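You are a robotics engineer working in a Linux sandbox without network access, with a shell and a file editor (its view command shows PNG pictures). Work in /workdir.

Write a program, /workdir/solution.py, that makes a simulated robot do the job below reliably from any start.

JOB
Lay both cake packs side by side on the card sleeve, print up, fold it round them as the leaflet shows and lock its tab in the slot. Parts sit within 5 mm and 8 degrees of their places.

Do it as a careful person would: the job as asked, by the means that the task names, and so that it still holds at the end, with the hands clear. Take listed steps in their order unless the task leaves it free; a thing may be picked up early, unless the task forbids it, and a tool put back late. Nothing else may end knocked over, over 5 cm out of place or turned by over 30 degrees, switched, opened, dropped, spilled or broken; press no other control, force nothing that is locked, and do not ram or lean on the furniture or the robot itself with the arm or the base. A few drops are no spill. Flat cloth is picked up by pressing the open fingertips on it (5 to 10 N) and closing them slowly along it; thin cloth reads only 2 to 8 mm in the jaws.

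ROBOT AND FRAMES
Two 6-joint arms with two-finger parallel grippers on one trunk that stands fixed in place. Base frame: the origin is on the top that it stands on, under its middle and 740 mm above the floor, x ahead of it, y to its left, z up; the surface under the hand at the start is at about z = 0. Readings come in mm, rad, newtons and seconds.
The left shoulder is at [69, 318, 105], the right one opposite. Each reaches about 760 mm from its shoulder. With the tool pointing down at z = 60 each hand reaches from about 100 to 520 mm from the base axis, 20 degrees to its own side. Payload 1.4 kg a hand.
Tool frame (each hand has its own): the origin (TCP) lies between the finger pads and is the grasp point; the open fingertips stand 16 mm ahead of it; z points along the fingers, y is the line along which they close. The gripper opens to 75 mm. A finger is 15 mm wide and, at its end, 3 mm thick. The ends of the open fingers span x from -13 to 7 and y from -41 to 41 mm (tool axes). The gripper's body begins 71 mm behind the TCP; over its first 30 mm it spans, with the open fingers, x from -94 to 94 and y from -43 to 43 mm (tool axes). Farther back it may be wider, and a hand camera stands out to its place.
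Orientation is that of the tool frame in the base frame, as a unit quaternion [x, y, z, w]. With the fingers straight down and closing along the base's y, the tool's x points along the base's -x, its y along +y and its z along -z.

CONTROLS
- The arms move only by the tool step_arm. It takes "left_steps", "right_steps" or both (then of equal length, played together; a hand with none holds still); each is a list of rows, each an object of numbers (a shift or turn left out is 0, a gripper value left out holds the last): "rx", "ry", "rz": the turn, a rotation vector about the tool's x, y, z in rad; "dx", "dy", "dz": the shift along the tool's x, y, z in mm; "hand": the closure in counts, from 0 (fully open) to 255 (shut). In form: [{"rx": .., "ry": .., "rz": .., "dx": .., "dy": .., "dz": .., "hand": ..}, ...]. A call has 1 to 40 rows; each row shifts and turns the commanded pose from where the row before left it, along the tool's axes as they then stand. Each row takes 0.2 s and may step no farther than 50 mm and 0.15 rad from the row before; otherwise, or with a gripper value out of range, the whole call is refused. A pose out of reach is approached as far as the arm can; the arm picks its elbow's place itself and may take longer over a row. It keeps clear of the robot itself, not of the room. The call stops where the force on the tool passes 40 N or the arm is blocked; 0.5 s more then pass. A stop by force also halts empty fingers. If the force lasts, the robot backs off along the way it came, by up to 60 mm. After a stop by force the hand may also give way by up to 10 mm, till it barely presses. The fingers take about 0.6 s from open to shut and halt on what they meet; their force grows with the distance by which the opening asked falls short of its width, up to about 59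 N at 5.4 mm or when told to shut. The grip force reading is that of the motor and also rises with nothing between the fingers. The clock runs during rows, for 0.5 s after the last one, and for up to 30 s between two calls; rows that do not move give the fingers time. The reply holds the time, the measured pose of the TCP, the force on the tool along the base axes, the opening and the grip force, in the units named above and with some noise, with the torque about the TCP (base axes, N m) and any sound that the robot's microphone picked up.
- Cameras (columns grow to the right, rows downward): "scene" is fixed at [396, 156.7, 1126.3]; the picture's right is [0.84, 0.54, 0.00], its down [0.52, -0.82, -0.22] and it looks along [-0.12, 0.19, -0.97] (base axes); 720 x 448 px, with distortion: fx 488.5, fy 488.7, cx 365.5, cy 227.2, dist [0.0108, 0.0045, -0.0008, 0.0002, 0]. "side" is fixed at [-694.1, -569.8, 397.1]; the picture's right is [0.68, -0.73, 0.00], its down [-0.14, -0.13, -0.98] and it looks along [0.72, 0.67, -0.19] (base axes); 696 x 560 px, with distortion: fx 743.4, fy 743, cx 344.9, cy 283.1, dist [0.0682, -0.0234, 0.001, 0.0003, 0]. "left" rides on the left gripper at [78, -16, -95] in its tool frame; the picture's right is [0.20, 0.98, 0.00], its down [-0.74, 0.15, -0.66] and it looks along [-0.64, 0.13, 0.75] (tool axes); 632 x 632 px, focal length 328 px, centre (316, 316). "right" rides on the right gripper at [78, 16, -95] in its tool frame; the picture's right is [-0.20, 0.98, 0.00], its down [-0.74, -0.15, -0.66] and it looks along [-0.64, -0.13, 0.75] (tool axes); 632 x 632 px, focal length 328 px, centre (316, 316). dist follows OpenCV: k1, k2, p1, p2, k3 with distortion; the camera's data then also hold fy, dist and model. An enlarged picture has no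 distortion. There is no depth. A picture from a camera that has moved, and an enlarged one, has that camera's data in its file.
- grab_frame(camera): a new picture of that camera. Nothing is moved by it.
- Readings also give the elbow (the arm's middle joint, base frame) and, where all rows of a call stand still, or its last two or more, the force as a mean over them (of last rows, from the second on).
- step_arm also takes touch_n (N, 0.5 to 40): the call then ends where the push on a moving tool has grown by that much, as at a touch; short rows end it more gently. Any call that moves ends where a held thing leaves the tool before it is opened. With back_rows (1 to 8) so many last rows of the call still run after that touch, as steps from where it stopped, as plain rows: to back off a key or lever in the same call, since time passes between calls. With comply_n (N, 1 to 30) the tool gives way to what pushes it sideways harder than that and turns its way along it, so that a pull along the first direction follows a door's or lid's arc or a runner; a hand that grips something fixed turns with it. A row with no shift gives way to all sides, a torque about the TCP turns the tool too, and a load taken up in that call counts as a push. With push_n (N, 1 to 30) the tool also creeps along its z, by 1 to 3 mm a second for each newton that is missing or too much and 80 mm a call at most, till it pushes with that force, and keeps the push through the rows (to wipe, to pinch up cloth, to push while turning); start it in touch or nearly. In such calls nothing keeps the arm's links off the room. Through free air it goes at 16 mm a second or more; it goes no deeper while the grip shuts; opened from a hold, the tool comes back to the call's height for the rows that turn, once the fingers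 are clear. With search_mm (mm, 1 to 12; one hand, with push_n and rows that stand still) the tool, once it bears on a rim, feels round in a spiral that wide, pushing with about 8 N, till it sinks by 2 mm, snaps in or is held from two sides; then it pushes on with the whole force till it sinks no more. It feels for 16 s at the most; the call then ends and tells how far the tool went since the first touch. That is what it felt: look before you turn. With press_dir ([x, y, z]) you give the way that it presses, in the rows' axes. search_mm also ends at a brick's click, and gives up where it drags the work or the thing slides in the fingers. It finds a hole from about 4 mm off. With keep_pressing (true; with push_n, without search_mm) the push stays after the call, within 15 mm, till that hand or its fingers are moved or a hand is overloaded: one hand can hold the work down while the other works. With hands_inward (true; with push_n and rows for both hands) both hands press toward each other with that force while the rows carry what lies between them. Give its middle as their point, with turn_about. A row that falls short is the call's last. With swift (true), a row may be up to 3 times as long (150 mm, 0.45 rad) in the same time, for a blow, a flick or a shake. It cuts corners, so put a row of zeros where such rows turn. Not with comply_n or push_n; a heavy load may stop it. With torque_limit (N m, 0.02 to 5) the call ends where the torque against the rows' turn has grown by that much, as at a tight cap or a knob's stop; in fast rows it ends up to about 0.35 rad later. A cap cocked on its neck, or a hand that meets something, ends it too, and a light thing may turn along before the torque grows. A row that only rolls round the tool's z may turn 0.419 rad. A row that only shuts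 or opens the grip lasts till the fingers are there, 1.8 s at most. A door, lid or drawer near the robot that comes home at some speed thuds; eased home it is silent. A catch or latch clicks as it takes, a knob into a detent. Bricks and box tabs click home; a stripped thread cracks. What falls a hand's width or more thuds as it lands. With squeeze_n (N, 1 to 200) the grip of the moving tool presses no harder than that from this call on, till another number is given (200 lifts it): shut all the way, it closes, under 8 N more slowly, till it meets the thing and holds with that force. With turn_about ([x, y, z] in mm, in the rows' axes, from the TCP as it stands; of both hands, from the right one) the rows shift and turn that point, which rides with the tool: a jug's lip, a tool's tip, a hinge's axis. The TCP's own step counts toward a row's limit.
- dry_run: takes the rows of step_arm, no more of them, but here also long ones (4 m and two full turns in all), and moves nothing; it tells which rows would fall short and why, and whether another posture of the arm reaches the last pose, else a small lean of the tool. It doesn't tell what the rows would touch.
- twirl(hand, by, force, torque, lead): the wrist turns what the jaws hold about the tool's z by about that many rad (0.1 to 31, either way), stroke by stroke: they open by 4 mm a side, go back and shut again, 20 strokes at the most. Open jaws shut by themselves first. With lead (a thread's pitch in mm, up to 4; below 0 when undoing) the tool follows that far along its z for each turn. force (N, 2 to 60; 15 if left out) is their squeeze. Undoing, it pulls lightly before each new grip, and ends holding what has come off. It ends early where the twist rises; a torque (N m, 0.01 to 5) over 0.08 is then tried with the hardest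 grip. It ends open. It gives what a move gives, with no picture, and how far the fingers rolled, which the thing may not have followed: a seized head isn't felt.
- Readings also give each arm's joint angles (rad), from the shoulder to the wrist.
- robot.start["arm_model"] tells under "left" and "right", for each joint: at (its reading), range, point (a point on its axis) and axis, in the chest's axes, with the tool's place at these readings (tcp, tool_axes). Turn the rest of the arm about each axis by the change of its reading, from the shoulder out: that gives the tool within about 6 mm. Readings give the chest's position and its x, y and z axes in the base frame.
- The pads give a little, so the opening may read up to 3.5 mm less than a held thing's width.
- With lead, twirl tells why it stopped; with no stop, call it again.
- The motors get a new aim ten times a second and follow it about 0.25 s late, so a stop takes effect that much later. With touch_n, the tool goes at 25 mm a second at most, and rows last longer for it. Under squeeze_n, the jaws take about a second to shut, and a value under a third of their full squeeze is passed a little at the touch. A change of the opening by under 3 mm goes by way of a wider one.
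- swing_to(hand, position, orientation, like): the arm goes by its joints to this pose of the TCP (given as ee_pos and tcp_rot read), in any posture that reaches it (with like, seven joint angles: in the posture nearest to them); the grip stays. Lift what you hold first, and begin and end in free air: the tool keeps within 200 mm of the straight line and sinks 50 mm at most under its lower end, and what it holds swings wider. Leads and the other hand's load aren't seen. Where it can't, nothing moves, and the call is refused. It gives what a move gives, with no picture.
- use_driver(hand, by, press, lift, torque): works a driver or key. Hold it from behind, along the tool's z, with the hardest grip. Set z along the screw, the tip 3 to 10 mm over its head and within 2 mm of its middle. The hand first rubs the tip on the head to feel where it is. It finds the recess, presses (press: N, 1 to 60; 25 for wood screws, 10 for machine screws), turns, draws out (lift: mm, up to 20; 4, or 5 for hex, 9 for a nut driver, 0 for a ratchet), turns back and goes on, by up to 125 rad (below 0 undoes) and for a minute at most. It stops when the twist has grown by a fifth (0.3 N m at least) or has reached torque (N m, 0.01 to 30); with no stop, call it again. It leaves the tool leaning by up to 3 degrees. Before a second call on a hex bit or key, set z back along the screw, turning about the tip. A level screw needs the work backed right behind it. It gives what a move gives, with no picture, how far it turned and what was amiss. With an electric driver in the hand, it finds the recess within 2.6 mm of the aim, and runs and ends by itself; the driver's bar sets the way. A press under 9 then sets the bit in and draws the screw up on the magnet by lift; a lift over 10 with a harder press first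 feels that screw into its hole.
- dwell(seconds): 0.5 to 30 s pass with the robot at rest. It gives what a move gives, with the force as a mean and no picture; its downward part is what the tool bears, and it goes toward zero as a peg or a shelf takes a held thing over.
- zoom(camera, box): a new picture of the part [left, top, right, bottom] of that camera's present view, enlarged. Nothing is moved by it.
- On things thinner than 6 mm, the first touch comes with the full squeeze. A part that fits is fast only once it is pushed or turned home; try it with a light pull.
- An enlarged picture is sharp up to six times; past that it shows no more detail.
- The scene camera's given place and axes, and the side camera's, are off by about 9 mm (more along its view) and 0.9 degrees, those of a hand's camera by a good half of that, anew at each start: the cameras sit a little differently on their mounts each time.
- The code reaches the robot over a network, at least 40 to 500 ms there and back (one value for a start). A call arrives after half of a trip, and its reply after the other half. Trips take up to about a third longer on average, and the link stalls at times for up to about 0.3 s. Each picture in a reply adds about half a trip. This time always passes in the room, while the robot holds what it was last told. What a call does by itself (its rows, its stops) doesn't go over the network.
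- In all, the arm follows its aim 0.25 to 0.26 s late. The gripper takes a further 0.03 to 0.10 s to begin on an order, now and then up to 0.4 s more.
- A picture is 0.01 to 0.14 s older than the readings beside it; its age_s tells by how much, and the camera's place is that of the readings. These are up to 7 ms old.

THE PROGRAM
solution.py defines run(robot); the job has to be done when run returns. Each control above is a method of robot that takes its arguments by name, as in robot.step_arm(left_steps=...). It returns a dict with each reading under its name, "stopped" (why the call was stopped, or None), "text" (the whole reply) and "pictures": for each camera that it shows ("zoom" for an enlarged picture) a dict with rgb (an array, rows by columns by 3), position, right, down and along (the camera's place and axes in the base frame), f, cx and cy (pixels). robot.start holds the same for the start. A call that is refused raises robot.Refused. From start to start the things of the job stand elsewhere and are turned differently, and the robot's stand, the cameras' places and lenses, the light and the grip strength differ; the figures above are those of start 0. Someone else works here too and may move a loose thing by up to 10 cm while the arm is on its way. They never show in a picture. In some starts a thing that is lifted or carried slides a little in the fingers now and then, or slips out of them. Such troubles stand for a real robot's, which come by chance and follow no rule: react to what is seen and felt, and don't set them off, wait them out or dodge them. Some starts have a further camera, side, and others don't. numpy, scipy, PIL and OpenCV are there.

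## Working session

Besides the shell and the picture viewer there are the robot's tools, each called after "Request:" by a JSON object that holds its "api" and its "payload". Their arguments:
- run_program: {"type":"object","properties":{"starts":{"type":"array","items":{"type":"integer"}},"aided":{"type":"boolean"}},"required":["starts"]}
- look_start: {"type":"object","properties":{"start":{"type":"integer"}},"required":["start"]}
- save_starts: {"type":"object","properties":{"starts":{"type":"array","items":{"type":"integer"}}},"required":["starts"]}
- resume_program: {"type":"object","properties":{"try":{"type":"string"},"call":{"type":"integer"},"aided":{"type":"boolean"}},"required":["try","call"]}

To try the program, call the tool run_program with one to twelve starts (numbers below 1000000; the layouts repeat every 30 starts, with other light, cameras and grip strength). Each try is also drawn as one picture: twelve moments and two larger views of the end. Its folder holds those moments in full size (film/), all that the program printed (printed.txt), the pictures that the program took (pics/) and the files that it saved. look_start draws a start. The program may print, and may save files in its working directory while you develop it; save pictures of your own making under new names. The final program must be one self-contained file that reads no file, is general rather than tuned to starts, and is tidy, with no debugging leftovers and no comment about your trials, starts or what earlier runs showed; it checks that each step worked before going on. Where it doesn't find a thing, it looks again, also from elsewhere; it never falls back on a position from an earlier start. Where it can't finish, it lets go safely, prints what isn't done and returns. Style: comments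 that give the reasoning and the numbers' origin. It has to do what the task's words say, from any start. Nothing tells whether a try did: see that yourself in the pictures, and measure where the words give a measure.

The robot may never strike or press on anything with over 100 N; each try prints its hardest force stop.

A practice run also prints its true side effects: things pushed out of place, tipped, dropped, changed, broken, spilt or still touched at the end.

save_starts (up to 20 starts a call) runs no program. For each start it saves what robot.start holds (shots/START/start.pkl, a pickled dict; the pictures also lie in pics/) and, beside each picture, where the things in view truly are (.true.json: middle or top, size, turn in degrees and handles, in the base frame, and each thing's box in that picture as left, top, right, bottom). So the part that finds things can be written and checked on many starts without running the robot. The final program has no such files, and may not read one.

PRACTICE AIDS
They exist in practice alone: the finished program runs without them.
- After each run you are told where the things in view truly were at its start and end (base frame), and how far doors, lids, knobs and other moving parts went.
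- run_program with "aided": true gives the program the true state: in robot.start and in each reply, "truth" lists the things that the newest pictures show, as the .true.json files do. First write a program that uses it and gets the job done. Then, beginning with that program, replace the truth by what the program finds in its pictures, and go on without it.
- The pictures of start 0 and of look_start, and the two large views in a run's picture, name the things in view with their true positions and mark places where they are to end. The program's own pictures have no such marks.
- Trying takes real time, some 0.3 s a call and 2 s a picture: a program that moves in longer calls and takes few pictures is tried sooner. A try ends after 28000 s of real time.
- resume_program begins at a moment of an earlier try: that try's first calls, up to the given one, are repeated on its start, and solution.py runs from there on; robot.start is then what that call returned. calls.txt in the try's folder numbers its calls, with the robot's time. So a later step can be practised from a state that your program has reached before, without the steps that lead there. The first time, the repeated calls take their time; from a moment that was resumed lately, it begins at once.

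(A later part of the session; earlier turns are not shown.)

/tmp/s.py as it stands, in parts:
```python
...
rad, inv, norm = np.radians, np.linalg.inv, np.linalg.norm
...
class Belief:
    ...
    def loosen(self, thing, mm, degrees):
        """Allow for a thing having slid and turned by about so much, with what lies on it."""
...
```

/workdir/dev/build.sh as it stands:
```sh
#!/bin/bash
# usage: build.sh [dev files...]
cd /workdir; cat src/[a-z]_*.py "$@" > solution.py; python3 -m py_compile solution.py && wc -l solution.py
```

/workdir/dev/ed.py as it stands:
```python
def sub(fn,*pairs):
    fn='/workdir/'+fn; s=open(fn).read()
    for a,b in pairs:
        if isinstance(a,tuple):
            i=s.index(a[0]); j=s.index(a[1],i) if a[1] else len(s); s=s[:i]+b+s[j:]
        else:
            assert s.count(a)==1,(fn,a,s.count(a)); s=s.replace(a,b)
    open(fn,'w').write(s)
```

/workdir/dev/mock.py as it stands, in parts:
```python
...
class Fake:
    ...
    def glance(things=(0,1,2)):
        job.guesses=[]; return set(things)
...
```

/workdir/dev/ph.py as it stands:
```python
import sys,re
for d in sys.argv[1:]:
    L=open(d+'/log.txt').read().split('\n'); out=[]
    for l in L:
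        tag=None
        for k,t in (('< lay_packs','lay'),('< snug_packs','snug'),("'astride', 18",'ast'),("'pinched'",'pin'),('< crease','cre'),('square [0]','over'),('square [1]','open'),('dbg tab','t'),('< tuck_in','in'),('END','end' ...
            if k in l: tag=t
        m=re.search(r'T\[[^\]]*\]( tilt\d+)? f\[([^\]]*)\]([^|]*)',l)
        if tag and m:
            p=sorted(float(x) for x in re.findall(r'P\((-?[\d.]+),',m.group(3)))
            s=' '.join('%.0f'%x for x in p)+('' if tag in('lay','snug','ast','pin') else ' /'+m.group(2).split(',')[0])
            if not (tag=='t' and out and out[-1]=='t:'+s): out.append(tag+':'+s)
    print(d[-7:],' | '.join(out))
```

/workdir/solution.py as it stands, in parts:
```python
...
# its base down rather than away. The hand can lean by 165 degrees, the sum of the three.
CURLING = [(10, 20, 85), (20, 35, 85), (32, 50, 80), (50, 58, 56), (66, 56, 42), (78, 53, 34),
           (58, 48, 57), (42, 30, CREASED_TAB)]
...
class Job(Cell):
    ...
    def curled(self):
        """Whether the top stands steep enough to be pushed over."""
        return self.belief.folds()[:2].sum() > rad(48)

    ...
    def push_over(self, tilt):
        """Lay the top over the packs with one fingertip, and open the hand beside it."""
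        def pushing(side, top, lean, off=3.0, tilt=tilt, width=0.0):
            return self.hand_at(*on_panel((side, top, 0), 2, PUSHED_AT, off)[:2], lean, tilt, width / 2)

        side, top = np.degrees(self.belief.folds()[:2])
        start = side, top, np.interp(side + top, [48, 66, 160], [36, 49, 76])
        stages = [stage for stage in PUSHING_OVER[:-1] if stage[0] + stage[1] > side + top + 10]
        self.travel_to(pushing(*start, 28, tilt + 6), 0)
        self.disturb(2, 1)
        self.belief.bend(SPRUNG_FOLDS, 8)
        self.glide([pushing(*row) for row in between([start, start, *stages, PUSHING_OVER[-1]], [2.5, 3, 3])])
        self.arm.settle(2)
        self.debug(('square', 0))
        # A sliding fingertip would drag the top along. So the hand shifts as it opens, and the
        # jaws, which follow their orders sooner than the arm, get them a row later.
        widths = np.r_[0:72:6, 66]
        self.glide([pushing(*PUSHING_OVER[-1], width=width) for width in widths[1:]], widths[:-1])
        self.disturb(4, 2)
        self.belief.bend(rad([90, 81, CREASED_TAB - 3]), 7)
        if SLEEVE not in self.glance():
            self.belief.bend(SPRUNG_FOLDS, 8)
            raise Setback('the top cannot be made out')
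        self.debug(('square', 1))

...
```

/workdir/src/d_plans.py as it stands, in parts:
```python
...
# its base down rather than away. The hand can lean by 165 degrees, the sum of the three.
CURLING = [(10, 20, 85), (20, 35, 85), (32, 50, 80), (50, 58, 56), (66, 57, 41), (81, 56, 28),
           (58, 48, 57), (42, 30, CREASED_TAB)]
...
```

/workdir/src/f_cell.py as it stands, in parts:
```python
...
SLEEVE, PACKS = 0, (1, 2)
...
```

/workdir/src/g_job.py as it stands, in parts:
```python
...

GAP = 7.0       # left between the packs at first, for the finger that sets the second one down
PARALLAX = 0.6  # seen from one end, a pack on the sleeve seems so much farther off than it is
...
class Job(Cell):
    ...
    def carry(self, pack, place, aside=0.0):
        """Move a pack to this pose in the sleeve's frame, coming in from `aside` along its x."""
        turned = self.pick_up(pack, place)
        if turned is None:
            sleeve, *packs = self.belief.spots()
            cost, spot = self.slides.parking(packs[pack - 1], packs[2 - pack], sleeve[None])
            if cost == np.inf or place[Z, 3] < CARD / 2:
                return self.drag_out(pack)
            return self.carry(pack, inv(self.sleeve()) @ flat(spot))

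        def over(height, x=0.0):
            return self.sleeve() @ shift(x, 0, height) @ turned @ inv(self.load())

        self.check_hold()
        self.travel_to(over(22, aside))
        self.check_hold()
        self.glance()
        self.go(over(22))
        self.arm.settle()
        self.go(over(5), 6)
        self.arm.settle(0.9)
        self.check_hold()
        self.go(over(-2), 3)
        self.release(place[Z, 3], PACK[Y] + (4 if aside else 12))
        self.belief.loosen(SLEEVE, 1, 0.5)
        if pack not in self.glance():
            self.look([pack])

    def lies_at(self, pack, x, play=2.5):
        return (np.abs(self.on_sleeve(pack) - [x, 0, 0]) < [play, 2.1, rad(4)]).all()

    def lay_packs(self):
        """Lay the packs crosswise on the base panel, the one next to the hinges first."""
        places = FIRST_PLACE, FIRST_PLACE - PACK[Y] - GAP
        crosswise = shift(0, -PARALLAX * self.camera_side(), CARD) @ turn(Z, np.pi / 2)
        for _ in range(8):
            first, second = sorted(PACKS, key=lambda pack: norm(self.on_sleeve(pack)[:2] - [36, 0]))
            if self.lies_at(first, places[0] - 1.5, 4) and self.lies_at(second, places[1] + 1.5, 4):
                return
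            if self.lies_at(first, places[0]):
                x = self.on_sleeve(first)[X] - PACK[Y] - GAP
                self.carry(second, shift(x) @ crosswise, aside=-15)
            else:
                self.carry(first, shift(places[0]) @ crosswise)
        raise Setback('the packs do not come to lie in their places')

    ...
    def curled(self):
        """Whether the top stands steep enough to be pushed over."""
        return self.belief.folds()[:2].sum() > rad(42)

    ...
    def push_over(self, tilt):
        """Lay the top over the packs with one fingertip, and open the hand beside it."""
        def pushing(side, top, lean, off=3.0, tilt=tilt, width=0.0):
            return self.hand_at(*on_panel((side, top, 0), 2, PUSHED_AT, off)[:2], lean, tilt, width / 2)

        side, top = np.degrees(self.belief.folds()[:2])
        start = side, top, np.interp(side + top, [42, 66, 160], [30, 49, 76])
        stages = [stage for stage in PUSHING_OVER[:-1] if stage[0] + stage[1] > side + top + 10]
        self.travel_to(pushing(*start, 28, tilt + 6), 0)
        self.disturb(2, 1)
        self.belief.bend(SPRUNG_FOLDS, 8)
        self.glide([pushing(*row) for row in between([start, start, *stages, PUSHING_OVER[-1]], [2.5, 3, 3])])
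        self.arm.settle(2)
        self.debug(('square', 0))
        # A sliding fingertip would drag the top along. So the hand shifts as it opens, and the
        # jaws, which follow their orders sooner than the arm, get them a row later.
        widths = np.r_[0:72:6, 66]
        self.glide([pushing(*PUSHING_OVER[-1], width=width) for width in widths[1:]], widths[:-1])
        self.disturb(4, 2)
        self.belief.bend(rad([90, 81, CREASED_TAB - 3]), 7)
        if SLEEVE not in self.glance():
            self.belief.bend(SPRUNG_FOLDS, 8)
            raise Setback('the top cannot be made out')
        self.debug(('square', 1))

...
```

```bash
cd /workdir && python3 - <<'E'
import sys; sys.path.insert(0,'dev')
from ed import sub
sub('src/d_plans.py',('(66, 56, 42), (78, 53, 34)','(66, 57, 41), (81, 56, 28)'))
sub('src/g_job.py',('np.interp(side + top, [48, 66, 160], [36, 49, 76])','np.interp(side + top, [42, 66, 160], [30, 49, 76])'),('sum() > rad(48)','sum() > rad(42)'))
E
for s in 90 91; do echo == $s; sed -n '/> lay_packs/,/< snug_packs/p' runs/066_start$s/log.txt | tail -32 | grep -v "travel\|restate" | cut -c1-200 | sed 's/,2[0-9]\/[0-9]*//g; s/F\[[^T]* T/T/'; done
```

```text
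== 90
69 settle 1.3 -> 0.8 in 3
70 > release [272s]
72 < release B[ 1.2  1.  53. ] A[63.3  1.  52.4] w62.1 miss2.1 T[348 407 112] f[0, 0, 20] P(34.0,1.4) P(103.2,-134.4)
73 see hand [0, 1, 2] ok[0, 1, 2] no[] [114  52 103]/[114  52 104] 0.5s jump[1.6 0.4 1.2] B[362 415 111] f[ 0  0 20] P(103.5,-134.1) P(34.1,1.1)
        T[348 407 112] f[0, 0, 20] P(34.0,1.4) P(103.2,-134.4)
73 > pick_up [277s]
75 see hand [0, 1, 2] ok[1] no[] [  0 104  12]/[  0 104  14] 0.2s jump[-2.1 -1.1  0.2] B[362 415 111] f[ 0  0 20] P(103.6,-134.6) P(34.1,1.1)
        T[348 407 112] f[0, 0, 20] P(34.0,1.4) P(103.2,-134.4)
77 settle 4.0 -> 1.4 in 1
78 settle 1.7 -> 1.7 in 0
80 < pick_up B[  78.3 -129.2   44.5] A[ 127.  -135.4   44.4] w49.1 miss5.2 T[348 407 112] f[0, 0, 20] P(34.0,1.4) P(103.0,-132.2,43/83)
82 see hand [0, 1, 2] ok[0, 1, 2] no[] [18 57 46]/[18 57 46] 0.5s jump[-0.3  0.9  0.8] B[362 415 111] f[ 0  0 20] P(-36.1,-0.3,44/90) P(34.1,1.1)
        T[348 407 112] f[0, 0, 20] P(34.0,1.4) P(-36.4,0.7,45/90)
84 settle 1.4 -> 0.5 in 1
88 settle 1.8 -> 1.9 in 3
89 > release [311s]
91 < release B[-50.1   0.4  52.6] A[ 4.   0.8 52.8] w54.1 miss2.0 T[347 408 112] f[0, 0, 20] P(38.1,0.8) P(-22.8,-0.5)
92 see hand [0, 1, 2] ok[0, 1, 2] no[] [49 74 54]/[49 75 56] 0.5s jump[-1.3 -0.2 -2.2] B[361 416 111] f[ 0  0 20] P(-24.1,-0.2) P(34.9,1.0)
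        T[347 408 112] f[0, 0, 20] P(38.1,0.8) P(-22.8,-0.5)
92 < lay_packs B[-51.4  -0.1  50.4] A[ 2.7  0.4 50.7] w54.1 miss2.0 FNone T[347 408 112] f[0, 0, 20] P(38.1,0.8) P(-22.8,-0.5)
92 > snug_packs [318s]
94 see hand [0, 1, 2] ok[0, 1, 2] no[] [109  60  70]/[118  62  71] 0.4s jump[-1.7 -0.1 -0. ] B[361 416 111] f[ 0  0 20] P(-24.0,-0.4) P(35.6,1.0)
        T[347 408 112] f[0, 0, 20] P(38.1,0.8) P(-22.8,-0.5)
98 settle 1.6 -> 0.9 in 2
100 settle 2.1 -> 1.0 in 1
101 dbg square [  2. -24.] true [252.3  16. ] B[-43.    0.2  19.9] A[25.5  0.1 50.4] w74.9 miss1.0 FNone T[347 408 112] f[0, 0, 20] P(38.1,0.8) P(-17.5,-0.5)
104 see hand [0, 1, 2] ok[0, 1, 2] no[] [113  51  68]/[121  52  68] 0.4s jump[-2.2  0.4 -0.3] B[360 417 111] f[ 0  0 19] P(-18.5,-0.6) P(35.9,1.0)
        T[347 408 112] f[0, 0, 20] P(38.1,0.8) P(-17.5,-0.5)
104 < snug_packs B[-16.    2.3  57.6] A[52.2  1.8 88.4] w74.9 miss2.5 FNone T[347 408 112] f[0, 0, 20] P(38.1,0.8) P(-17.5,-0.5)
== 91
109 settle 3.4 -> 0.7 in 1
110 > release [387s]
112 < release B[ 1.6 -3.1 62.2] A[63.8 -3.1 62.7] w62.2 miss5.1 T[430 534 134] f[0, 0, 19] P(80.2,224.2) P(34.6,1.3)
113 see hand [0, 1, 2] ok[0, 1] no[] [89 95  0]/[90 95  0] 0.5s jump[0.2 0.1 0.4] B[445 540 133] f[ 0  0 20] P(34.7,0.2) P(78.7,223.8)
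        T[430 534 134] f[0, 0, 19] P(80.2,224.2) P(34.6,1.3)
113 > pick_up [391s]
115 see hand [0, 1, 2] ok[0, 1, 2] no[] [34 21 95]/[34 21 96] 0.2s jump[-1.2  0.7  0.3] B[445 539 133] f[ 0  0 20] P(34.6,0.2) P(79.5,223.5)
        T[430 534 134] f[0, 0, 19] P(80.2,224.2) P(34.6,1.3)
117 settle 3.0 -> 0.6 in 1
118 settle 0.9 -> 0.9 in 0
120 < pick_up B[ 68.7 202.8  46.7] A[ 92.4 245.9  46.7] w49.2 miss2.6 T[430 534 134] f[0, 0, 19] P(81.6,227.0,43/151) P(34.6,1.3)
122 see hand [0, 1, 2] ok[0, 1, 2] no[] [17 43 56]/[17 44 56] 0.5s jump[-0.2 -0.5  1.5] B[445 539 133] f[ 0  0 20] P(34.6,0.2) P(-36.9,-1.8,43/90)
        T[430 534 134] f[0, 0, 19] P(-36.1,0.1,44/90 tilt1) P(34.6,1.3)
126 settle 2.6 -> 0.7 in 3
130 settle 1.2 -> 1.4 in 3
131 > release [431s]
133 < release B[-48.9  -2.5  57.6] A[ 5.1 -2.5 57.4] w54.0 miss3.1 T[429 534 134] f[0, 0, 19] P(-21.2,1.0) P(40.3,-0.0)
134 see hand [0, 1, 2] ok[0, 1, 2] no[] [47 48 68]/[47 56 73] 0.4s jump[-1.6  0.7 -3.2] B[446 540 133] f[ 0  0 20] P(35.6,0.2) P(-22.7,0.9)
        T[429 534 134] f[0, 0, 19] P(-21.2,1.0) P(40.3,-0.0)
134 < lay_packs B[-50.5  -2.   54.4] A[ 3.5 -2.3 54.2] w54.0 miss3.1 FNone T[429 534 134] f[0, 0, 19] P(-21.2,1.0) P(40.3,-0.0)
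134 > snug_packs [437s]
136 see hand [0, 1, 2] ok[0, 1, 2] no[] [106  66  51]/[111  70  54] 0.3s jump[-0.6  0.1 -0.3] B[446 541 133] f[ 0  0 20] P(36.3,0.3) P(-22.8,0.9)
        T[429 534 134] f[0, 0, 19] P(-21.2,1.0) P(40.3,-0.0)
139 settle 2.5 -> 0.7 in 1
141 settle 1.4 -> 1.0 in 1
142 dbg square [  2.  -22.8] true [252.5  15.4] B[-44.7   0.   20.7] A[23.9 -0.4 51.1] w75.1 miss1.0 FNone T[429 534 134] f[0, 0, 19] P(-18.4,1.1) P(40.3,-0.0)
145 see hand [0, 1, 2] ok[0, 1, 2] no[] [108  68  57]/[110  68  58] 0.5s jump[-2.1  0.3 -0.2] B[447 542 134] f[ 0  0 20] P(36.9,0.4) P(-20.1,1.0)
        T[429 534 134] f[0, 0, 19] P(-18.4,1.1) P(40.3,-0.0)
145 < snug_packs B[-15.6   1.6  57.7] A[52.8  1.  88.8] w75.1 miss1.8 FNone T[429 534 134] f[0, 0, 19] P(-18.4,1.1) P(40.3,-0.0)
```

```bash
cd /workdir && python3 - <<'E'
import sys; sys.path.insert(0,'dev')
from ed import sub
sub('src/g_job.py',('GAP = 7.0 ','GAP = 8.5 '),
('''        self.belief.loosen(SLEEVE, 1, 0.5)
        if pack not in self.glance():''','''        self.belief.loosen(SLEEVE, 1, 0.5)
        if aside:
            self.belief.loosen(3 - pack, 2, 1)
        if pack not in self.glance():'''),
('self.lies_at(first, places[0] - 1.5, 4) and self.lies_at(second, places[1] + 1.5, 4)','self.lies_at(first, places[0], 5) and self.lies_at(second, places[1] + 2.5, 5)'))
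s=open('dev/ph.py').read()
s=s.replace('''("'astride', 18",'ast'),("'pinched'",'pin'),('< crease','cre'),''','''("'pinched', 0)",'pin'),('< crease','cre'),('< curl','curl'),''')
s=s.replace("""' /'+m.group(2).split(',')[0])""","""' /'+(m.group(2).replace(' ','') if tag in('curl','end') else m.group(2).split(',')[2 if tag=='cre' else 0].strip()))""")
open('dev/ph.py','w').write(s)
E
dev/build.sh dev/hook.py; cat dev/mock.py | head -40; (timeout 550 python3 dev/mock.py 0 1 2 3 4 5 2>&1 | tail -12 | cut -c1-200)
```

```text
2301 solution.py
exec(open('/workdir/dev/replay.py').read())
import json,traceback
np.set_printoptions(precision=0,suppress=True)
class Fake:
    class Refused(Exception): pass
def truth(s):
    T={}
    for f in sorted(glob.glob(f'/workdir/shots/{s}/**/*.true.json',recursive=True)):
        d=json.load(open(f)); d=d if isinstance(d,list) else d.get('things',d)
        for t in d: T[t['name'],tuple(np.round(t['centre'][:2],-1))]=t
    return list(T.values())
def mock(s,verbose=False):
    r=Fake(); r.start=pickle.load(open(f'/workdir/shots/{s}/start.pkl','rb'))
    job=Job(r); log=[]; n=[0]; worst=[99,'']; step=['']
    sp=lambda t:np.r_[t['centre'][:2],rad(t['yaw'])]
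    T=truth(s); P=[t for t in T if t['name']=='cake pack']; S=[t for t in T if t['name']=='card sleeve']
    if len(P)!=2 or not S: return print(s,'no truth')
    for i,t in enumerate(S[:1]+P): job.belief.put(i,flat(sp(t)))
    job.standing=np.mean([t['centre'][:2] for t in S[:1]+P],0)
    job.lost=set(); job.margin=14; job.doubted=set(); job.measure_room()
    a=job.arm
    def send(rows,**o):
        n[0]+=1; a.q=a.goal
        al=job.room.allowance(joints_for(a.aim,a.side),a.width)
        if al<worst[0]: worst[:]=[al,step[0]]
        for w in rows:
            if 'hand' in w: a.width=OPEN*(1-w['hand']/255)
        if a.width==0 and o.get('squeeze_n')==15: a.width=49
        if a.width==0 and o.get('squeeze_n')==200: a.width=1.2
    a.send=send; a.restate=lambda:None; a.learn=lambda:None
    def glance(things=(0,1,2)):
        job.guesses=[]; return set(things)
    job.glance=glance
    def tuck(w): a.clicked=True; return True
    job.tuck_in=tuck
    def dbg(t):
        if t[0]=='stroke': log.append(f'{norm(t[1][:2]):.0f}/{np.degrees(t[1][2]):.0f}'+('' if t[3]==12 else 'L'))
    job.debug=dbg
    c=job.carry
    def carry(p,place,aside=0.): log.append('lay' if place[2,3]>1 else 'park'); return c(p,place,aside)
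0 FAIL lock: the fingers do not hold the tab wall park 136/25 118/27 lay lay | end [349. 417.] 114.0 room [44.] cam [1.] guard 41 bring_sleeve 26s
1 FAIL lock: the fingers do not hold the tab wall park 157/3 156/-0 80/-35 46/-34 60/-27 lay lay | end [429. 537.] 128.0 room [17.] cam [1.] guard -2 bring_sleeve 34s
2 FAIL lock: the fingers do not hold the tab wall park 103/-25 32/-34 20/-34 72/-27 lay lay | end [363. 421.] 114.0 room [51.] cam [1.] guard 20 bring_sleeve 35s
3 FAIL lock: the fingers do not hold the tab wall 71/-35 70/-34 35/-35 138/-7 156/0 103/28 73/31 lay lay | end [485. 382.] 105.0 room [48.] cam [1.] guard 19 bring_sleeve 35s
4 FAIL lock: the fingers do not hold the tab wall park 34/-34 17/-35 144/-8 151/19 144/33 lay lay | end [394. 435.] 112.0 room [50.] cam [1.] guard 16 bring_sleeve 33s
5 FAIL lock: the fingers do not hold the tab wall park 147/3 112/20 149/-1 118/-30 lay lay | end [ 177. -635.] -166.0 room [41.] cam [1.] guard 22 bring_sleeve 39s
```

```bash
cd /workdir && sed -n 40,70p dev/mock.py; sed -i "s/a.width=49$/a.width=1.2 if job.creased else 49/" dev/mock.py; cp solution.py /tmp/sol_mock.py; head -12 dev/replay.py
```

```text
    def carry(p,place,aside=0.): log.append('lay' if place[2,3]>1 else 'park'); return c(p,place,aside)
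    job.carry=carry
    t0=time.process_time(); res='ok'
    try:
        job.slides=Slides(job.room)
        for f in (Job.bring_sleeve,Job.lay_packs,Job.snug_packs,Job.lock,Job.retire):
            step[0]=f.__name__; f(job)
    except Setback as e:
        res=f'FAIL {step[0]}: {e}'
        if verbose: traceback.print_exc()
    sl=job.belief.spots()[0]; fr,cam=job.room.folding_room(sl[None])
    print(s,res,' '.join(log[:22]),'| end',sl[:2],np.degrees(sl[2]).round(),'room',fr,'cam',cam*a.side,'guard %.0f %s'%tuple(worst),f'{time.process_time()-t0:.0f}s',flush=True)
    return job
if __name__=='__main__':
    for s in sys.argv[1:]: mock(int(s),len(sys.argv)==2)
import pickle,glob,sys,time,os
for f in sorted(glob.glob('/workdir/src/[a-z]_*.py')): exec(open(f).read())
np.set_printoptions(precision=2,suppress=True,linewidth=200)
def load(fn):
    d=pickle.load(open(fn,'rb'));B=Belief.__new__(Belief);B.__dict__.update(d['B'])
    p=Picture.__new__(Picture);p.__dict__.update(d['p']);p.rgb=p.rgb.astype(np.float32)
    p.blind=np.unpackbits(d['blind'])[:p.rgb.shape[0]*p.rgb.shape[1]].reshape(p.rgb.shape[:2])>0
    C=B.camera(p)
    cells=grid(range(-200,300,12),range(-300,300,12)) if p.mount is None else C[:2,3]+grid(range(-400,400,12),range(-400,400,12))
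    p.sort_colours(C,on_table(cells))
    return B,p,d
```

Request:
{"api": "run_program", "payload": {"starts": [98,99,100,101,102,103,104,105,106,107,108,109], "aided": true}}

```text
start 98: the program ran to its end; ended at 489 s after 228 calls; force stops 0; side effects: none; picture: runs/072_start98/film.png
truly, at the start (base frame, mm): card sleeve middle [200.0, 241.0, 1.0], turned -107.0 degrees; cake pack middle [395.0, 307.0, 20.0], turned 55.0 degrees; cake pack middle [434.0, 450.0, 20.0], turned 152.0 degrees; card sleeve tab wall middle [132.0, 20.0, 8.0], turned to 20.0 degrees (shut 90.0, open 0.0); twin pack leaflet middle [438.0, 64.0, 133.0], turned -147.0 degrees; card sleeve side wall middle [176.0, 162.0, 1.0], turned to -0.0 degrees (shut 90.0, open 0.0); card sleeve top panel middle [153.0, 90.0, 1.0], turned to -0.0 degrees (shut 90.0, open 0.0)
truly, at the end (base frame, mm): card sleeve middle [405.0, 491.0, 1.0], turned 135.0 degrees; cake pack middle [415.0, 478.0, 22.0], turned 45.0 degrees; cake pack middle [380.0, 514.0, 22.0], turned -135.0 degrees; card sleeve tab wall middle [436.0, 460.0, 24.0], turned to 86.2 degrees (shut 90.0, open 0.0); card sleeve top panel middle [397.0, 499.0, 45.0], turned to 95.1 degrees (shut 90.0, open 0.0); card sleeve side wall middle [360.0, 535.0, 23.0], turned to 84.4 degrees (shut 90.0, open 0.0); twin pack leaflet middle [438.0, 64.0, 133.0], turned -147.0 degrees
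truly, parts that move: card sleeve tab wall turns from 90 (shut) to 0 (open) degrees: 20 at the start, 19.5 to 136 on the way, 86.2 at the end; card sleeve side wall turns from 90 (shut) to 0 (open) degrees: -0 at the start, -0 to 92 on the way, 84.4 at the end; card sleeve top panel turns from 90 (shut) to 0 (open) degrees: -0 at the start, -0.4 to 95.1 on the way, 95.1 at the end
Setback: stopped in row 19 (left hand): the held thing left the tool; the commanded pose is now the measured one
Both packs are in the sleeve, and its tab is locked.
END 228 calls 717s T[405 491 135] f[84, 95, 86] P(-16.3,2.1,22/90) P(33.9,1.4,22/90) | B[403 489 135] f[83 96 86] P(34.1,0.5,22/90) P(-15.2,1.0,22/90)

start 99: the program ran to its end; ended at 389 s after 196 calls; force stops 0; side effects: none; picture: runs/072_start99/film.png
truly, at the start (base frame, mm): card sleeve middle [246.0, 214.0, 1.0], turned 110.0 degrees; cake pack middle [336.0, 496.0, 20.0], turned -83.0 degrees; cake pack middle [422.0, 401.0, 20.0], turned 33.0 degrees; card sleeve tab wall middle [167.0, 431.0, 8.0], turned to 20.0 degrees (shut 90.0, open 0.0); card sleeve top panel middle [192.0, 362.0, 1.0], turned to -0.0 degrees (shut 90.0, open 0.0); card sleeve side wall middle [218.0, 292.0, 1.0], turned to -0.0 degrees (shut 90.0, open 0.0); twin pack leaflet middle [456.0, 87.0, 133.0], turned -135.0 degrees
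truly, at the end (base frame, mm): card sleeve middle [388.0, 417.0, 1.0], turned 109.0 degrees; cake pack middle [378.0, 447.0, 22.0], turned -161.0 degrees; cake pack middle [396.0, 400.0, 22.0], turned -161.0 degrees; twin pack leaflet middle [456.0, 87.0, 133.0], turned -135.0 degrees; card sleeve tab wall middle [402.0, 374.0, 23.0], turned to 88.6 degrees (shut 90.0, open 0.0); card sleeve top panel middle [385.0, 425.0, 44.0], turned to 91.4 degrees (shut 90.0, open 0.0); card sleeve side wall middle [369.0, 475.0, 23.0], turned to 88.5 degrees (shut 90.0, open 0.0)
truly, parts that move: card sleeve tab wall turns from 90 (shut) to 0 (open) degrees: 20 at the start, 19.9 to 136.8 on the way, 88.6 at the end; card sleeve top panel turns from 90 (shut) to 0 (open) degrees: -0 at the start, -0.2 to 91.4 on the way, 91.4 at the end; card sleeve side wall turns from 90 (shut) to 0 (open) degrees: -0 at the start, -0 to 94.2 on the way, 88.5 at the end
Both packs are in the sleeve, and its tab is locked.
END 196 calls 647s T[388 417 109] f[88, 91, 89] P(31.6,-0.3,22/90) P(-18.7,-2.0,22/90) | B[379 429 109] f[87 92 88] P(32.3,-0.8,22/90) P(-18.1,-2.2,22/90)

start 100: the program ran to its end; ended at 437 s after 231 calls; force stops 0; side effects: none; picture: runs/072_start100/film.png
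truly, at the start (base frame, mm): card sleeve middle [264.0, 242.0, 1.0], turned -121.0 degrees; cake pack middle [182.0, 392.0, 20.0], turned 175.0 degrees; cake pack middle [377.0, 577.0, 20.0], turned 57.0 degrees; twin pack leaflet middle [372.0, 39.0, 133.0], turned -122.0 degrees; card sleeve tab wall middle [145.0, 44.0, 8.0], turned to 20.0 degrees (shut 90.0, open 0.0); card sleeve top panel middle [183.0, 107.0, 1.0], turned to -0.0 degrees (shut 90.0, open 0.0)
truly, at the end (base frame, mm): card sleeve middle [444.0, 520.0, 1.0], turned 127.0 degrees; cake pack middle [455.0, 504.0, 22.0], turned -143.0 degrees; cake pack middle [427.0, 546.0, 22.0], turned 37.0 degrees; card sleeve side wall middle [407.0, 569.0, 23.0], turned to 87.9 degrees (shut 90.0, open 0.0); card sleeve top panel middle [439.0, 527.0, 44.0], turned to 92.1 degrees (shut 90.0, open 0.0); card sleeve tab wall middle [472.0, 483.0, 23.0], turned to 86.9 degrees (shut 90.0, open 0.0); twin pack leaflet middle [372.0, 39.0, 133.0], turned -122.0 degrees
truly, parts that move: card sleeve tab wall turns from 90 (shut) to 0 (open) degrees: 20 at the start, 19.6 to 132.8 on the way, 86.9 at the end; card sleeve top panel turns from 90 (shut) to 0 (open) degrees: -0 at the start, -0.3 to 92.1 on the way, 92.1 at the end; card sleeve side wall turns from 90 (shut) to 0 (open) degrees: -0 at the start, -0 to 94.7 on the way, 87.9 at the end
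Both packs are in the sleeve, and its tab is locked.
END 231 calls 661s T[444 520 127] f[88, 92, 87] P(-19.4,0.8,22/90) P(31.0,-2.1,22/90) | B[439 514 127] f[87 93 86] P(31.8,-2.3,22/90) P(-18.3,0.2,22/89)

start 101: the program ran to its end; ended at 496 s after 260 calls; force stops 0; side effects: none; picture: runs/072_start101/film.png
truly, at the start (base frame, mm): card sleeve middle [201.0, 391.0, 1.0], turned -87.0 degrees; cake pack middle [434.0, 418.0, 20.0], turned 125.0 degrees; cake pack middle [571.0, 410.0, 20.0], turned -53.0 degrees; card sleeve side wall middle [205.0, 309.0, 1.0], turned to -0.0 degrees (shut 90.0, open 0.0); twin pack leaflet middle [324.0, 27.0, 133.0], turned -130.0 degrees; card sleeve top panel middle [209.0, 233.0, 1.0], turned to -0.0 degrees (shut 90.0, open 0.0); card sleeve tab wall middle [212.0, 160.0, 8.0], turned to 20.0 degrees (shut 90.0, open 0.0)
truly, at the end (base frame, mm): card sleeve middle [441.0, 500.0, 1.0], turned 125.0 degrees; cake pack middle [421.0, 525.0, 22.0], turned -145.0 degrees; cake pack middle [450.0, 484.0, 22.0], turned 35.0 degrees; card sleeve side wall middle [406.0, 550.0, 23.0], turned to 87.2 degrees (shut 90.0, open 0.0); card sleeve top panel middle [436.0, 507.0, 44.0], turned to 92.7 degrees (shut 90.0, open 0.0); card sleeve tab wall middle [466.0, 463.0, 23.0], turned to 88.6 degrees (shut 90.0, open 0.0); twin pack leaflet middle [324.0, 27.0, 133.0], turned -130.0 degrees
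truly, parts that move: card sleeve side wall turns from 90 (shut) to 0 (open) degrees: -0 at the start, -0 to 94 on the way, 87.2 at the end; card sleeve top panel turns from 90 (shut) to 0 (open) degrees: -0 at the start, -0.3 to 92.7 on the way, 92.7 at the end; card sleeve tab wall turns from 90 (shut) to 0 (open) degrees: 20 at the start, 19.5 to 135.9 on the way, 88.6 at the end
Setback: stopped in row 19 (left hand): the held thing left the tool; the commanded pose is now the measured one
Both packs are in the sleeve, and its tab is locked.
END 260 calls 719s T[441 500 125] f[87, 93, 89] P(32.0,2.0,22/90) P(-18.3,1.8,22/90) | B[453 497 125] f[86 93 88] P(-17.2,0.8,22/90) P(32.4,1.4,22/90)

start 102: the program ran to its end; ended at 435 s after 225 calls; force stops 0; side effects: none; picture: runs/072_start102/film.png
truly, at the start (base frame, mm): card sleeve middle [225.0, 228.0, 1.0], turned -155.0 degrees; cake pack middle [374.0, 334.0, 20.0], turned -141.0 degrees; cake pack middle [353.0, 557.0, 20.0], turned -180.0 degrees; twin pack leaflet middle [422.0, 89.0, 133.0], turned -117.0 degrees; card sleeve side wall middle [150.0, 193.0, 1.0], turned to -0.0 degrees (shut 90.0, open 0.0); card sleeve top panel middle [82.0, 161.0, 1.0], turned to -0.0 degrees (shut 90.0, open 0.0)
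truly, at the end (base frame, mm): card sleeve middle [371.0, 471.0, 1.0], turned 119.0 degrees; cake pack middle [378.0, 457.0, 22.0], turned -151.0 degrees; cake pack middle [353.0, 501.0, 22.0], turned -151.0 degrees; card sleeve tab wall middle [393.0, 433.0, 23.0], turned to 82.2 degrees (shut 90.0, open 0.0); card sleeve top panel middle [365.0, 482.0, 44.0], turned to 97.1 degrees (shut 90.0, open 0.0); card sleeve side wall middle [340.0, 526.0, 23.0], turned to 82.8 degrees (shut 90.0, open 0.0); twin pack leaflet middle [422.0, 89.0, 133.0], turned -117.0 degrees
truly, parts that move: card sleeve side wall turns from 90 (shut) to 0 (open) degrees: -0 at the start, -0 to 83.8 on the way, 82.8 at the end; card sleeve top panel turns from 90 (shut) to 0 (open) degrees: -0 at the start, -0.5 to 97.1 on the way, 97.1 at the end; card sleeve tab wall turns from 90 (shut) to 0 (open) degrees: 20 at the start, 19.6 to 136.7 on the way, 82.2 at the end
Both packs are in the sleeve, and its tab is locked.
END 225 calls 679s T[371 471 119] f[83, 97, 82] P(-15.6,0.7,22/90) P(35.0,1.2,22/90) | B[376 472 120] f[82 98 81] P(-14.6,0.8,22/90) P(35.3,0.5,22/90)

start 103: the program ran to its end; ended at 497 s after 265 calls; force stops 0; side effects: none; picture: runs/072_start103/film.png
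truly, at the start (base frame, mm): card sleeve middle [237.0, 332.0, 1.0], turned -143.0 degrees; cake pack middle [342.0, 441.0, 20.0], turned 118.0 degrees; cake pack middle [431.0, 338.0, 20.0], turned -102.0 degrees; card sleeve side wall middle [171.0, 283.0, 1.0], turned to -0.0 degrees (shut 90.0, open 0.0); twin pack leaflet middle [292.0, 51.0, 133.0], turned -140.0 degrees; card sleeve top panel middle [111.0, 238.0, 1.0], turned to -0.0 degrees (shut 90.0, open 0.0); card sleeve tab wall middle [52.0, 194.0, 8.0], turned to 20.0 degrees (shut 90.0, open 0.0)
truly, at the end (base frame, mm): card sleeve middle [421.0, 500.0, 1.0], turned 126.0 degrees; cake pack middle [402.0, 527.0, 22.0], turned -144.0 degrees; cake pack middle [433.0, 487.0, 22.0], turned 36.0 degrees; card sleeve side wall middle [384.0, 550.0, 23.0], turned to 84.8 degrees (shut 90.0, open 0.0); card sleeve top panel middle [415.0, 508.0, 44.0], turned to 95.1 degrees (shut 90.0, open 0.0); card sleeve tab wall middle [448.0, 464.0, 23.0], turned to 85.3 degrees (shut 90.0, open 0.0); twin pack leaflet middle [292.0, 51.0, 133.0], turned -140.0 degrees
truly, parts that move: card sleeve side wall turns from 90 (shut) to 0 (open) degrees: -0 at the start, -0.1 to 93.9 on the way, 84.8 at the end; card sleeve top panel turns from 90 (shut) to 0 (open) degrees: -0 at the start, -0.4 to 95.1 on the way, 95.1 at the end; card sleeve tab wall turns from 90 (shut) to 0 (open) degrees: 20 at the start, 19.3 to 134.3 on the way, 85.3 at the end
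Both packs are in the sleeve, and its tab is locked.
END 265 calls 758s T[421 500 126] f[85, 95, 85] P(33.0,-0.5,22/90) P(-17.6,-2.1,22/90) | B[419 498 127] f[84 96 84] P(-16.0,-3.0,22/89) P(33.7,-1.0,22/90)

start 104: the program ran to its end; ended at 782 s after 391 calls; force stops 0; side effects: none; picture: runs/072_start104/film.png
truly, at the start (base frame, mm): card sleeve middle [101.0, 138.0, 1.0], turned -120.0 degrees; cake pack middle [265.0, 219.0, 20.0], turned -147.0 degrees; cake pack middle [272.0, 417.0, 20.0], turned -161.0 degrees; twin pack leaflet middle [257.0, -39.0, 133.0], turned -138.0 degrees; card sleeve tab wall middle [-16.0, -61.0, 8.0], turned to 20.0 degrees (shut 90.0, open 0.0); card sleeve top panel middle [21.0, 3.0, 1.0], turned to -0.0 degrees (shut 90.0, open 0.0); card sleeve side wall middle [59.0, 67.0, 1.0], turned to -0.0 degrees (shut 90.0, open 0.0)
truly, at the end (base frame, mm): card sleeve middle [432.0, 552.0, 1.0], turned 155.0 degrees; cake pack middle [456.0, 543.0, 22.0], turned 66.0 degrees; cake pack middle [402.0, 565.0, 22.0], turned -115.0 degrees; card sleeve tab wall middle [223.0, 651.0, 8.0], turned to 19.4 degrees (shut 90.0, open 0.0); card sleeve top panel middle [290.0, 620.0, 1.0], turned to -0.1 degrees (shut 90.0, open 0.0); card sleeve side wall middle [358.0, 588.0, 1.0], turned to 0.0 degrees (shut 90.0, open 0.0); twin pack leaflet middle [257.0, -39.0, 133.0], turned -138.0 degrees
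truly, parts that move: card sleeve tab wall turns from 90 (shut) to 0 (open) degrees: 20 at the start, 19.4 to 20 on the way, 19.4 at the end; card sleeve top panel turns from 90 (shut) to 0 (open) degrees: -0 at the start, -0.1 to 0.1 on the way, -0.1 at the end; card sleeve side wall turns from 90 (shut) to 0 (open) degrees: -0 at the start, -0 to 0.3 on the way, 0 at the end
Setback: the packs do not come to lie in their places
Setback: stopped in row 16 (left hand): the arm was blocked; the commanded pose is now the measured one
Setback: the hand cannot reach that far
Setback: the hand cannot reach that far
Setback: the hand cannot reach that far
Setback: the hand cannot reach that far
Setback: the hand cannot reach that far
Setback: the hand cannot reach that far
Setback: the hand cannot reach that far
Setback: the hand cannot reach that far
Setback: the hand cannot reach that far
Giving up, as it kept going wrong. Not done: drawing the packs together, folding and locking, taking the hand away.
END 391 calls 1039s T[432 552 155] f[0, 0, 19] P(-25.6,-2.0,22/91) P(32.7,0.9,22/90) | B[432 536 155] f[ 0  0 19] P(30.8,0.9,22/90) P(-27.8,-1.8,22/91)

start 105: the program ran to its end; ended at 409 s after 223 calls; force stops 0; side effects: none; picture: runs/072_start105/film.png
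truly, at the start (base frame, mm): card sleeve middle [227.0, 326.0, 1.0], turned -158.0 degrees; cake pack middle [307.0, 492.0, 20.0], turned -89.0 degrees; cake pack middle [528.0, 436.0, 20.0], turned 62.0 degrees; card sleeve side wall middle [151.0, 295.0, 1.0], turned to -0.0 degrees (shut 90.0, open 0.0); card sleeve top panel middle [81.0, 266.0, 1.0], turned to -0.0 degrees (shut 90.0, open 0.0); twin pack leaflet middle [342.0, 126.0, 133.0], turned -136.0 degrees; card sleeve tab wall middle [13.0, 238.0, 8.0], turned to 20.0 degrees (shut 90.0, open 0.0)
truly, at the end (base frame, mm): card sleeve middle [448.0, 537.0, 1.0], turned 132.0 degrees; cake pack middle [425.0, 562.0, 22.0], turned -138.0 degrees; cake pack middle [459.0, 526.0, 22.0], turned 42.0 degrees; card sleeve tab wall middle [478.0, 504.0, 23.0], turned to 83.7 degrees (shut 90.0, open 0.0); card sleeve top panel middle [440.0, 546.0, 44.0], turned to 96.1 degrees (shut 90.0, open 0.0); card sleeve side wall middle [406.0, 584.0, 23.0], turned to 83.8 degrees (shut 90.0, open 0.0); twin pack leaflet middle [342.0, 126.0, 133.0], turned -136.0 degrees
truly, parts that move: card sleeve side wall turns from 90 (shut) to 0 (open) degrees: -0 at the start, -0 to 90.1 on the way, 83.8 at the end; card sleeve top panel turns from 90 (shut) to 0 (open) degrees: -0 at the start, -1.3 to 96.1 on the way, 96.1 at the end; card sleeve tab wall turns from 90 (shut) to 0 (open) degrees: 20 at the start, 19.9 to 135.4 on the way, 83.7 at the end
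Both packs are in the sleeve, and its tab is locked.
END 223 calls 630s T[448 537 132] f[84, 96, 84] P(34.0,0.4,22/90) P(-15.5,-0.8,22/90) | B[458 529 132] f[82 97 83] P(35.1,0.1,22/90) P(-14.7,-0.6,22/90)

start 106: the program ran to its end; ended at 511 s after 274 calls; force stops 0; side effects: none; picture: runs/072_start106/film.png
truly, at the start (base frame, mm): card sleeve middle [266.0, 244.0, 1.0], turned -150.0 degrees; cake pack middle [323.0, 477.0, 20.0], turned -58.0 degrees; cake pack middle [594.0, 417.0, 20.0], turned 93.0 degrees; twin pack leaflet middle [459.0, 61.0, 133.0], turned -121.0 degrees; card sleeve side wall middle [195.0, 203.0, 1.0], turned to -0.0 degrees (shut 90.0, open 0.0); card sleeve top panel middle [129.0, 166.0, 1.0], turned to -0.0 degrees (shut 90.0, open 0.0); card sleeve tab wall middle [65.0, 129.0, 8.0], turned to 20.0 degrees (shut 90.0, open 0.0)
truly, at the end (base frame, mm): card sleeve middle [333.0, 323.0, 1.0], turned 104.0 degrees; cake pack middle [325.0, 352.0, 22.0], turned 14.0 degrees; cake pack middle [338.0, 304.0, 22.0], turned -166.0 degrees; twin pack leaflet middle [459.0, 61.0, 133.0], turned -121.0 degrees; card sleeve tab wall middle [344.0, 275.0, 23.0], turned to 95.0 degrees (shut 90.0, open 0.0); card sleeve top panel middle [332.0, 325.0, 44.0], turned to 84.2 degrees (shut 90.0, open 0.0); card sleeve side wall middle [319.0, 379.0, 23.0], turned to 95.7 degrees (shut 90.0, open 0.0)
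truly, parts that move: card sleeve side wall turns from 90 (shut) to 0 (open) degrees: -0 at the start, -0.1 to 95.7 on the way, 95.7 at the end; card sleeve top panel turns from 90 (shut) to 0 (open) degrees: -0 at the start, -0.5 to 84.2 on the way, 84.2 at the end; card sleeve tab wall turns from 90 (shut) to 0 (open) degrees: 20 at the start, 15.4 to 172 on the way, 95 at the end
Setback: stopped in row 16 (left hand): the held thing left the tool; the commanded pose is now the measured one
Setback: stopped in row 12 (left hand): the held thing left the tool; the commanded pose is now the measured one
Both packs are in the sleeve, and its tab is locked.
END 274 calls 774s T[333 323 104] f[96, 84, 95] P(30.1,0.7,22/90) P(-19.6,-0.3,22/90) | B[331 330 104] f[94 85 94] P(31.6,0.3,22/90) P(-18.5,-1.6,22/90)

start 107: the program ran to its end; ended at 509 s after 248 calls; force stops 0; side effects: none; picture: runs/072_start107/film.png
truly, at the start (base frame, mm): card sleeve middle [226.0, 260.0, 1.0], turned -108.0 degrees; cake pack middle [271.0, 432.0, 20.0], turned 108.0 degrees; cake pack middle [411.0, 528.0, 20.0], turned -11.0 degrees; card sleeve tab wall middle [154.0, 40.0, 8.0], turned to 20.0 degrees (shut 90.0, open 0.0); twin pack leaflet middle [433.0, 90.0, 133.0], turned -144.0 degrees; card sleeve side wall middle [200.0, 182.0, 1.0], turned to -0.0 degrees (shut 90.0, open 0.0); card sleeve top panel middle [177.0, 110.0, 1.0], turned to -0.0 degrees (shut 90.0, open 0.0)
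truly, at the end (base frame, mm): card sleeve middle [461.0, 468.0, 1.0], turned 125.0 degrees; cake pack middle [470.0, 453.0, 22.0], turned 35.0 degrees; cake pack middle [442.0, 494.0, 22.0], turned 35.0 degrees; card sleeve tab wall middle [487.0, 431.0, 23.0], turned to 87.3 degrees (shut 90.0, open 0.0); card sleeve top panel middle [456.0, 476.0, 44.0], turned to 93.3 degrees (shut 90.0, open 0.0); card sleeve side wall middle [426.0, 519.0, 23.0], turned to 86.6 degrees (shut 90.0, open 0.0); twin pack leaflet middle [433.0, 90.0, 133.0], turned -144.0 degrees
truly, parts that move: card sleeve tab wall turns from 90 (shut) to 0 (open) degrees: 20 at the start, 19.2 to 135.2 on the way, 87.3 at the end; card sleeve side wall turns from 90 (shut) to 0 (open) degrees: -0 at the start, -0.1 to 94.1 on the way, 86.6 at the end; card sleeve top panel turns from 90 (shut) to 0 (open) degrees: -0 at the start, -0.6 to 93.3 on the way, 93.3 at the end
Setback: the tab wall does not stay bent
Both packs are in the sleeve, and its tab is locked.
END 248 calls 755s T[461 468 125] f[87, 93, 87] P(-17.4,1.2,22/90) P(32.2,0.7,22/90) | B[468 474 125] f[86 94 86] P(32.8,0.5,22/90) P(-16.5,1.3,22/90)

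start 108: the program ran to its end; ended at 408 s after 211 calls; force stops 0; side effects: none; picture: runs/072_start108/film.png
truly, at the start (base frame, mm): card sleeve middle [197.0, 407.0, 1.0], turned -106.0 degrees; cake pack middle [362.0, 257.0, 20.0], turned -36.0 degrees; cake pack middle [424.0, 450.0, 20.0], turned -51.0 degrees; twin pack leaflet middle [360.0, -29.0, 133.0], turned -139.0 degrees; card sleeve side wall middle [174.0, 328.0, 1.0], turned to -0.0 degrees (shut 90.0, open 0.0); card sleeve top panel middle [153.0, 256.0, 1.0], turned to -0.0 degrees (shut 90.0, open 0.0)
truly, at the end (base frame, mm): card sleeve middle [350.0, 400.0, 1.0], turned 124.0 degrees; cake pack middle [361.0, 385.0, 22.0], turned 34.0 degrees; cake pack middle [333.0, 426.0, 22.0], turned 34.0 degrees; card sleeve tab wall middle [376.0, 362.0, 23.0], turned to 88.9 degrees (shut 90.0, open 0.0); card sleeve top panel middle [346.0, 407.0, 44.0], turned to 90.7 degrees (shut 90.0, open 0.0); twin pack leaflet middle [360.0, -29.0, 133.0], turned -139.0 degrees; card sleeve side wall middle [316.0, 451.0, 23.0], turned to 89.2 degrees (shut 90.0, open 0.0)
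truly, parts that move: card sleeve side wall turns from 90 (shut) to 0 (open) degrees: -0 at the start, -0.1 to 95.7 on the way, 89.2 at the end; card sleeve top panel turns from 90 (shut) to 0 (open) degrees: -0 at the start, -0.2 to 90.7 on the way, 90.7 at the end; card sleeve tab wall turns from 90 (shut) to 0 (open) degrees: 20 at the start, 19.7 to 135.3 on the way, 88.9 at the end
Both packs are in the sleeve, and its tab is locked.
END 211 calls 638s T[350 400 124] f[89, 91, 89] P(-18.6,-0.7,22/90) P(31.1,-0.4,22/90) | B[360 403 125] f[88 91 88] P(31.1,0.0,22/90) P(-17.1,-0.6,22/90)

start 109: the program ran to its end; ended at 541 s after 277 calls; force stops 0; side effects: none; picture: runs/072_start109/film.png
truly, at the start (base frame, mm): card sleeve middle [70.0, -131.0, 1.0], turned 100.0 degrees; cake pack middle [191.0, -403.0, 20.0], turned 115.0 degrees; cake pack middle [46.0, -511.0, 20.0], turned -34.0 degrees; card sleeve tab wall middle [29.0, 97.0, 8.0], turned to 20.0 degrees (shut 90.0, open 0.0)
truly, at the end (base frame, mm): card sleeve middle [13.0, -654.0, 1.0], turned 3.0 degrees; cake pack middle [-6.0, -653.0, 22.0], turned 93.0 degrees; cake pack middle [44.0, -651.0, 22.0], turned -87.0 degrees; card sleeve tab wall middle [-33.0, -656.0, 23.0], turned to 90.2 degrees (shut 90.0, open 0.0); card sleeve top panel middle [20.0, -653.0, 44.0], turned to 90.3 degrees (shut 90.0, open 0.0); card sleeve side wall middle [73.0, -651.0, 23.0], turned to 89.7 degrees (shut 90.0, open 0.0); twin pack leaflet middle [-189.0, -217.0, 133.0], turned 96.0 degrees
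truly, parts that move: card sleeve tab wall turns from 90 (shut) to 0 (open) degrees: 20 at the start, 19.4 to 135.5 on the way, 90.2 at the end; card sleeve side wall turns from 90 (shut) to 0 (open) degrees: -0 at the start, -0.1 to 95.1 on the way, 89.7 at the end; card sleeve top panel turns from 90 (shut) to 0 (open) degrees: -0 at the start, -0.5 to 90.3 on the way, 90.3 at the end
Setback: right hand out of reach, approached as far as the arm can: row 28 (row 28: the arm would meet the robot's body
Setback: stopped in row 3 (right hand): the held thing left the tool; the commanded pose is now the measured one
Setback: stopped in row 4 (right hand): the held thing left the tool; the commanded pose is now the measured one
Both packs are in the sleeve, and its tab is locked.
END 277 calls 795s T[  13 -654    3] f[90, 90, 90] P(-18.9,2.0,22/90) P(31.1,1.4,22/90) | B[  13 -656    3] f[88 91 89] P(-16.1,1.6,22/91) P(31.6,0.9,22/89)
```

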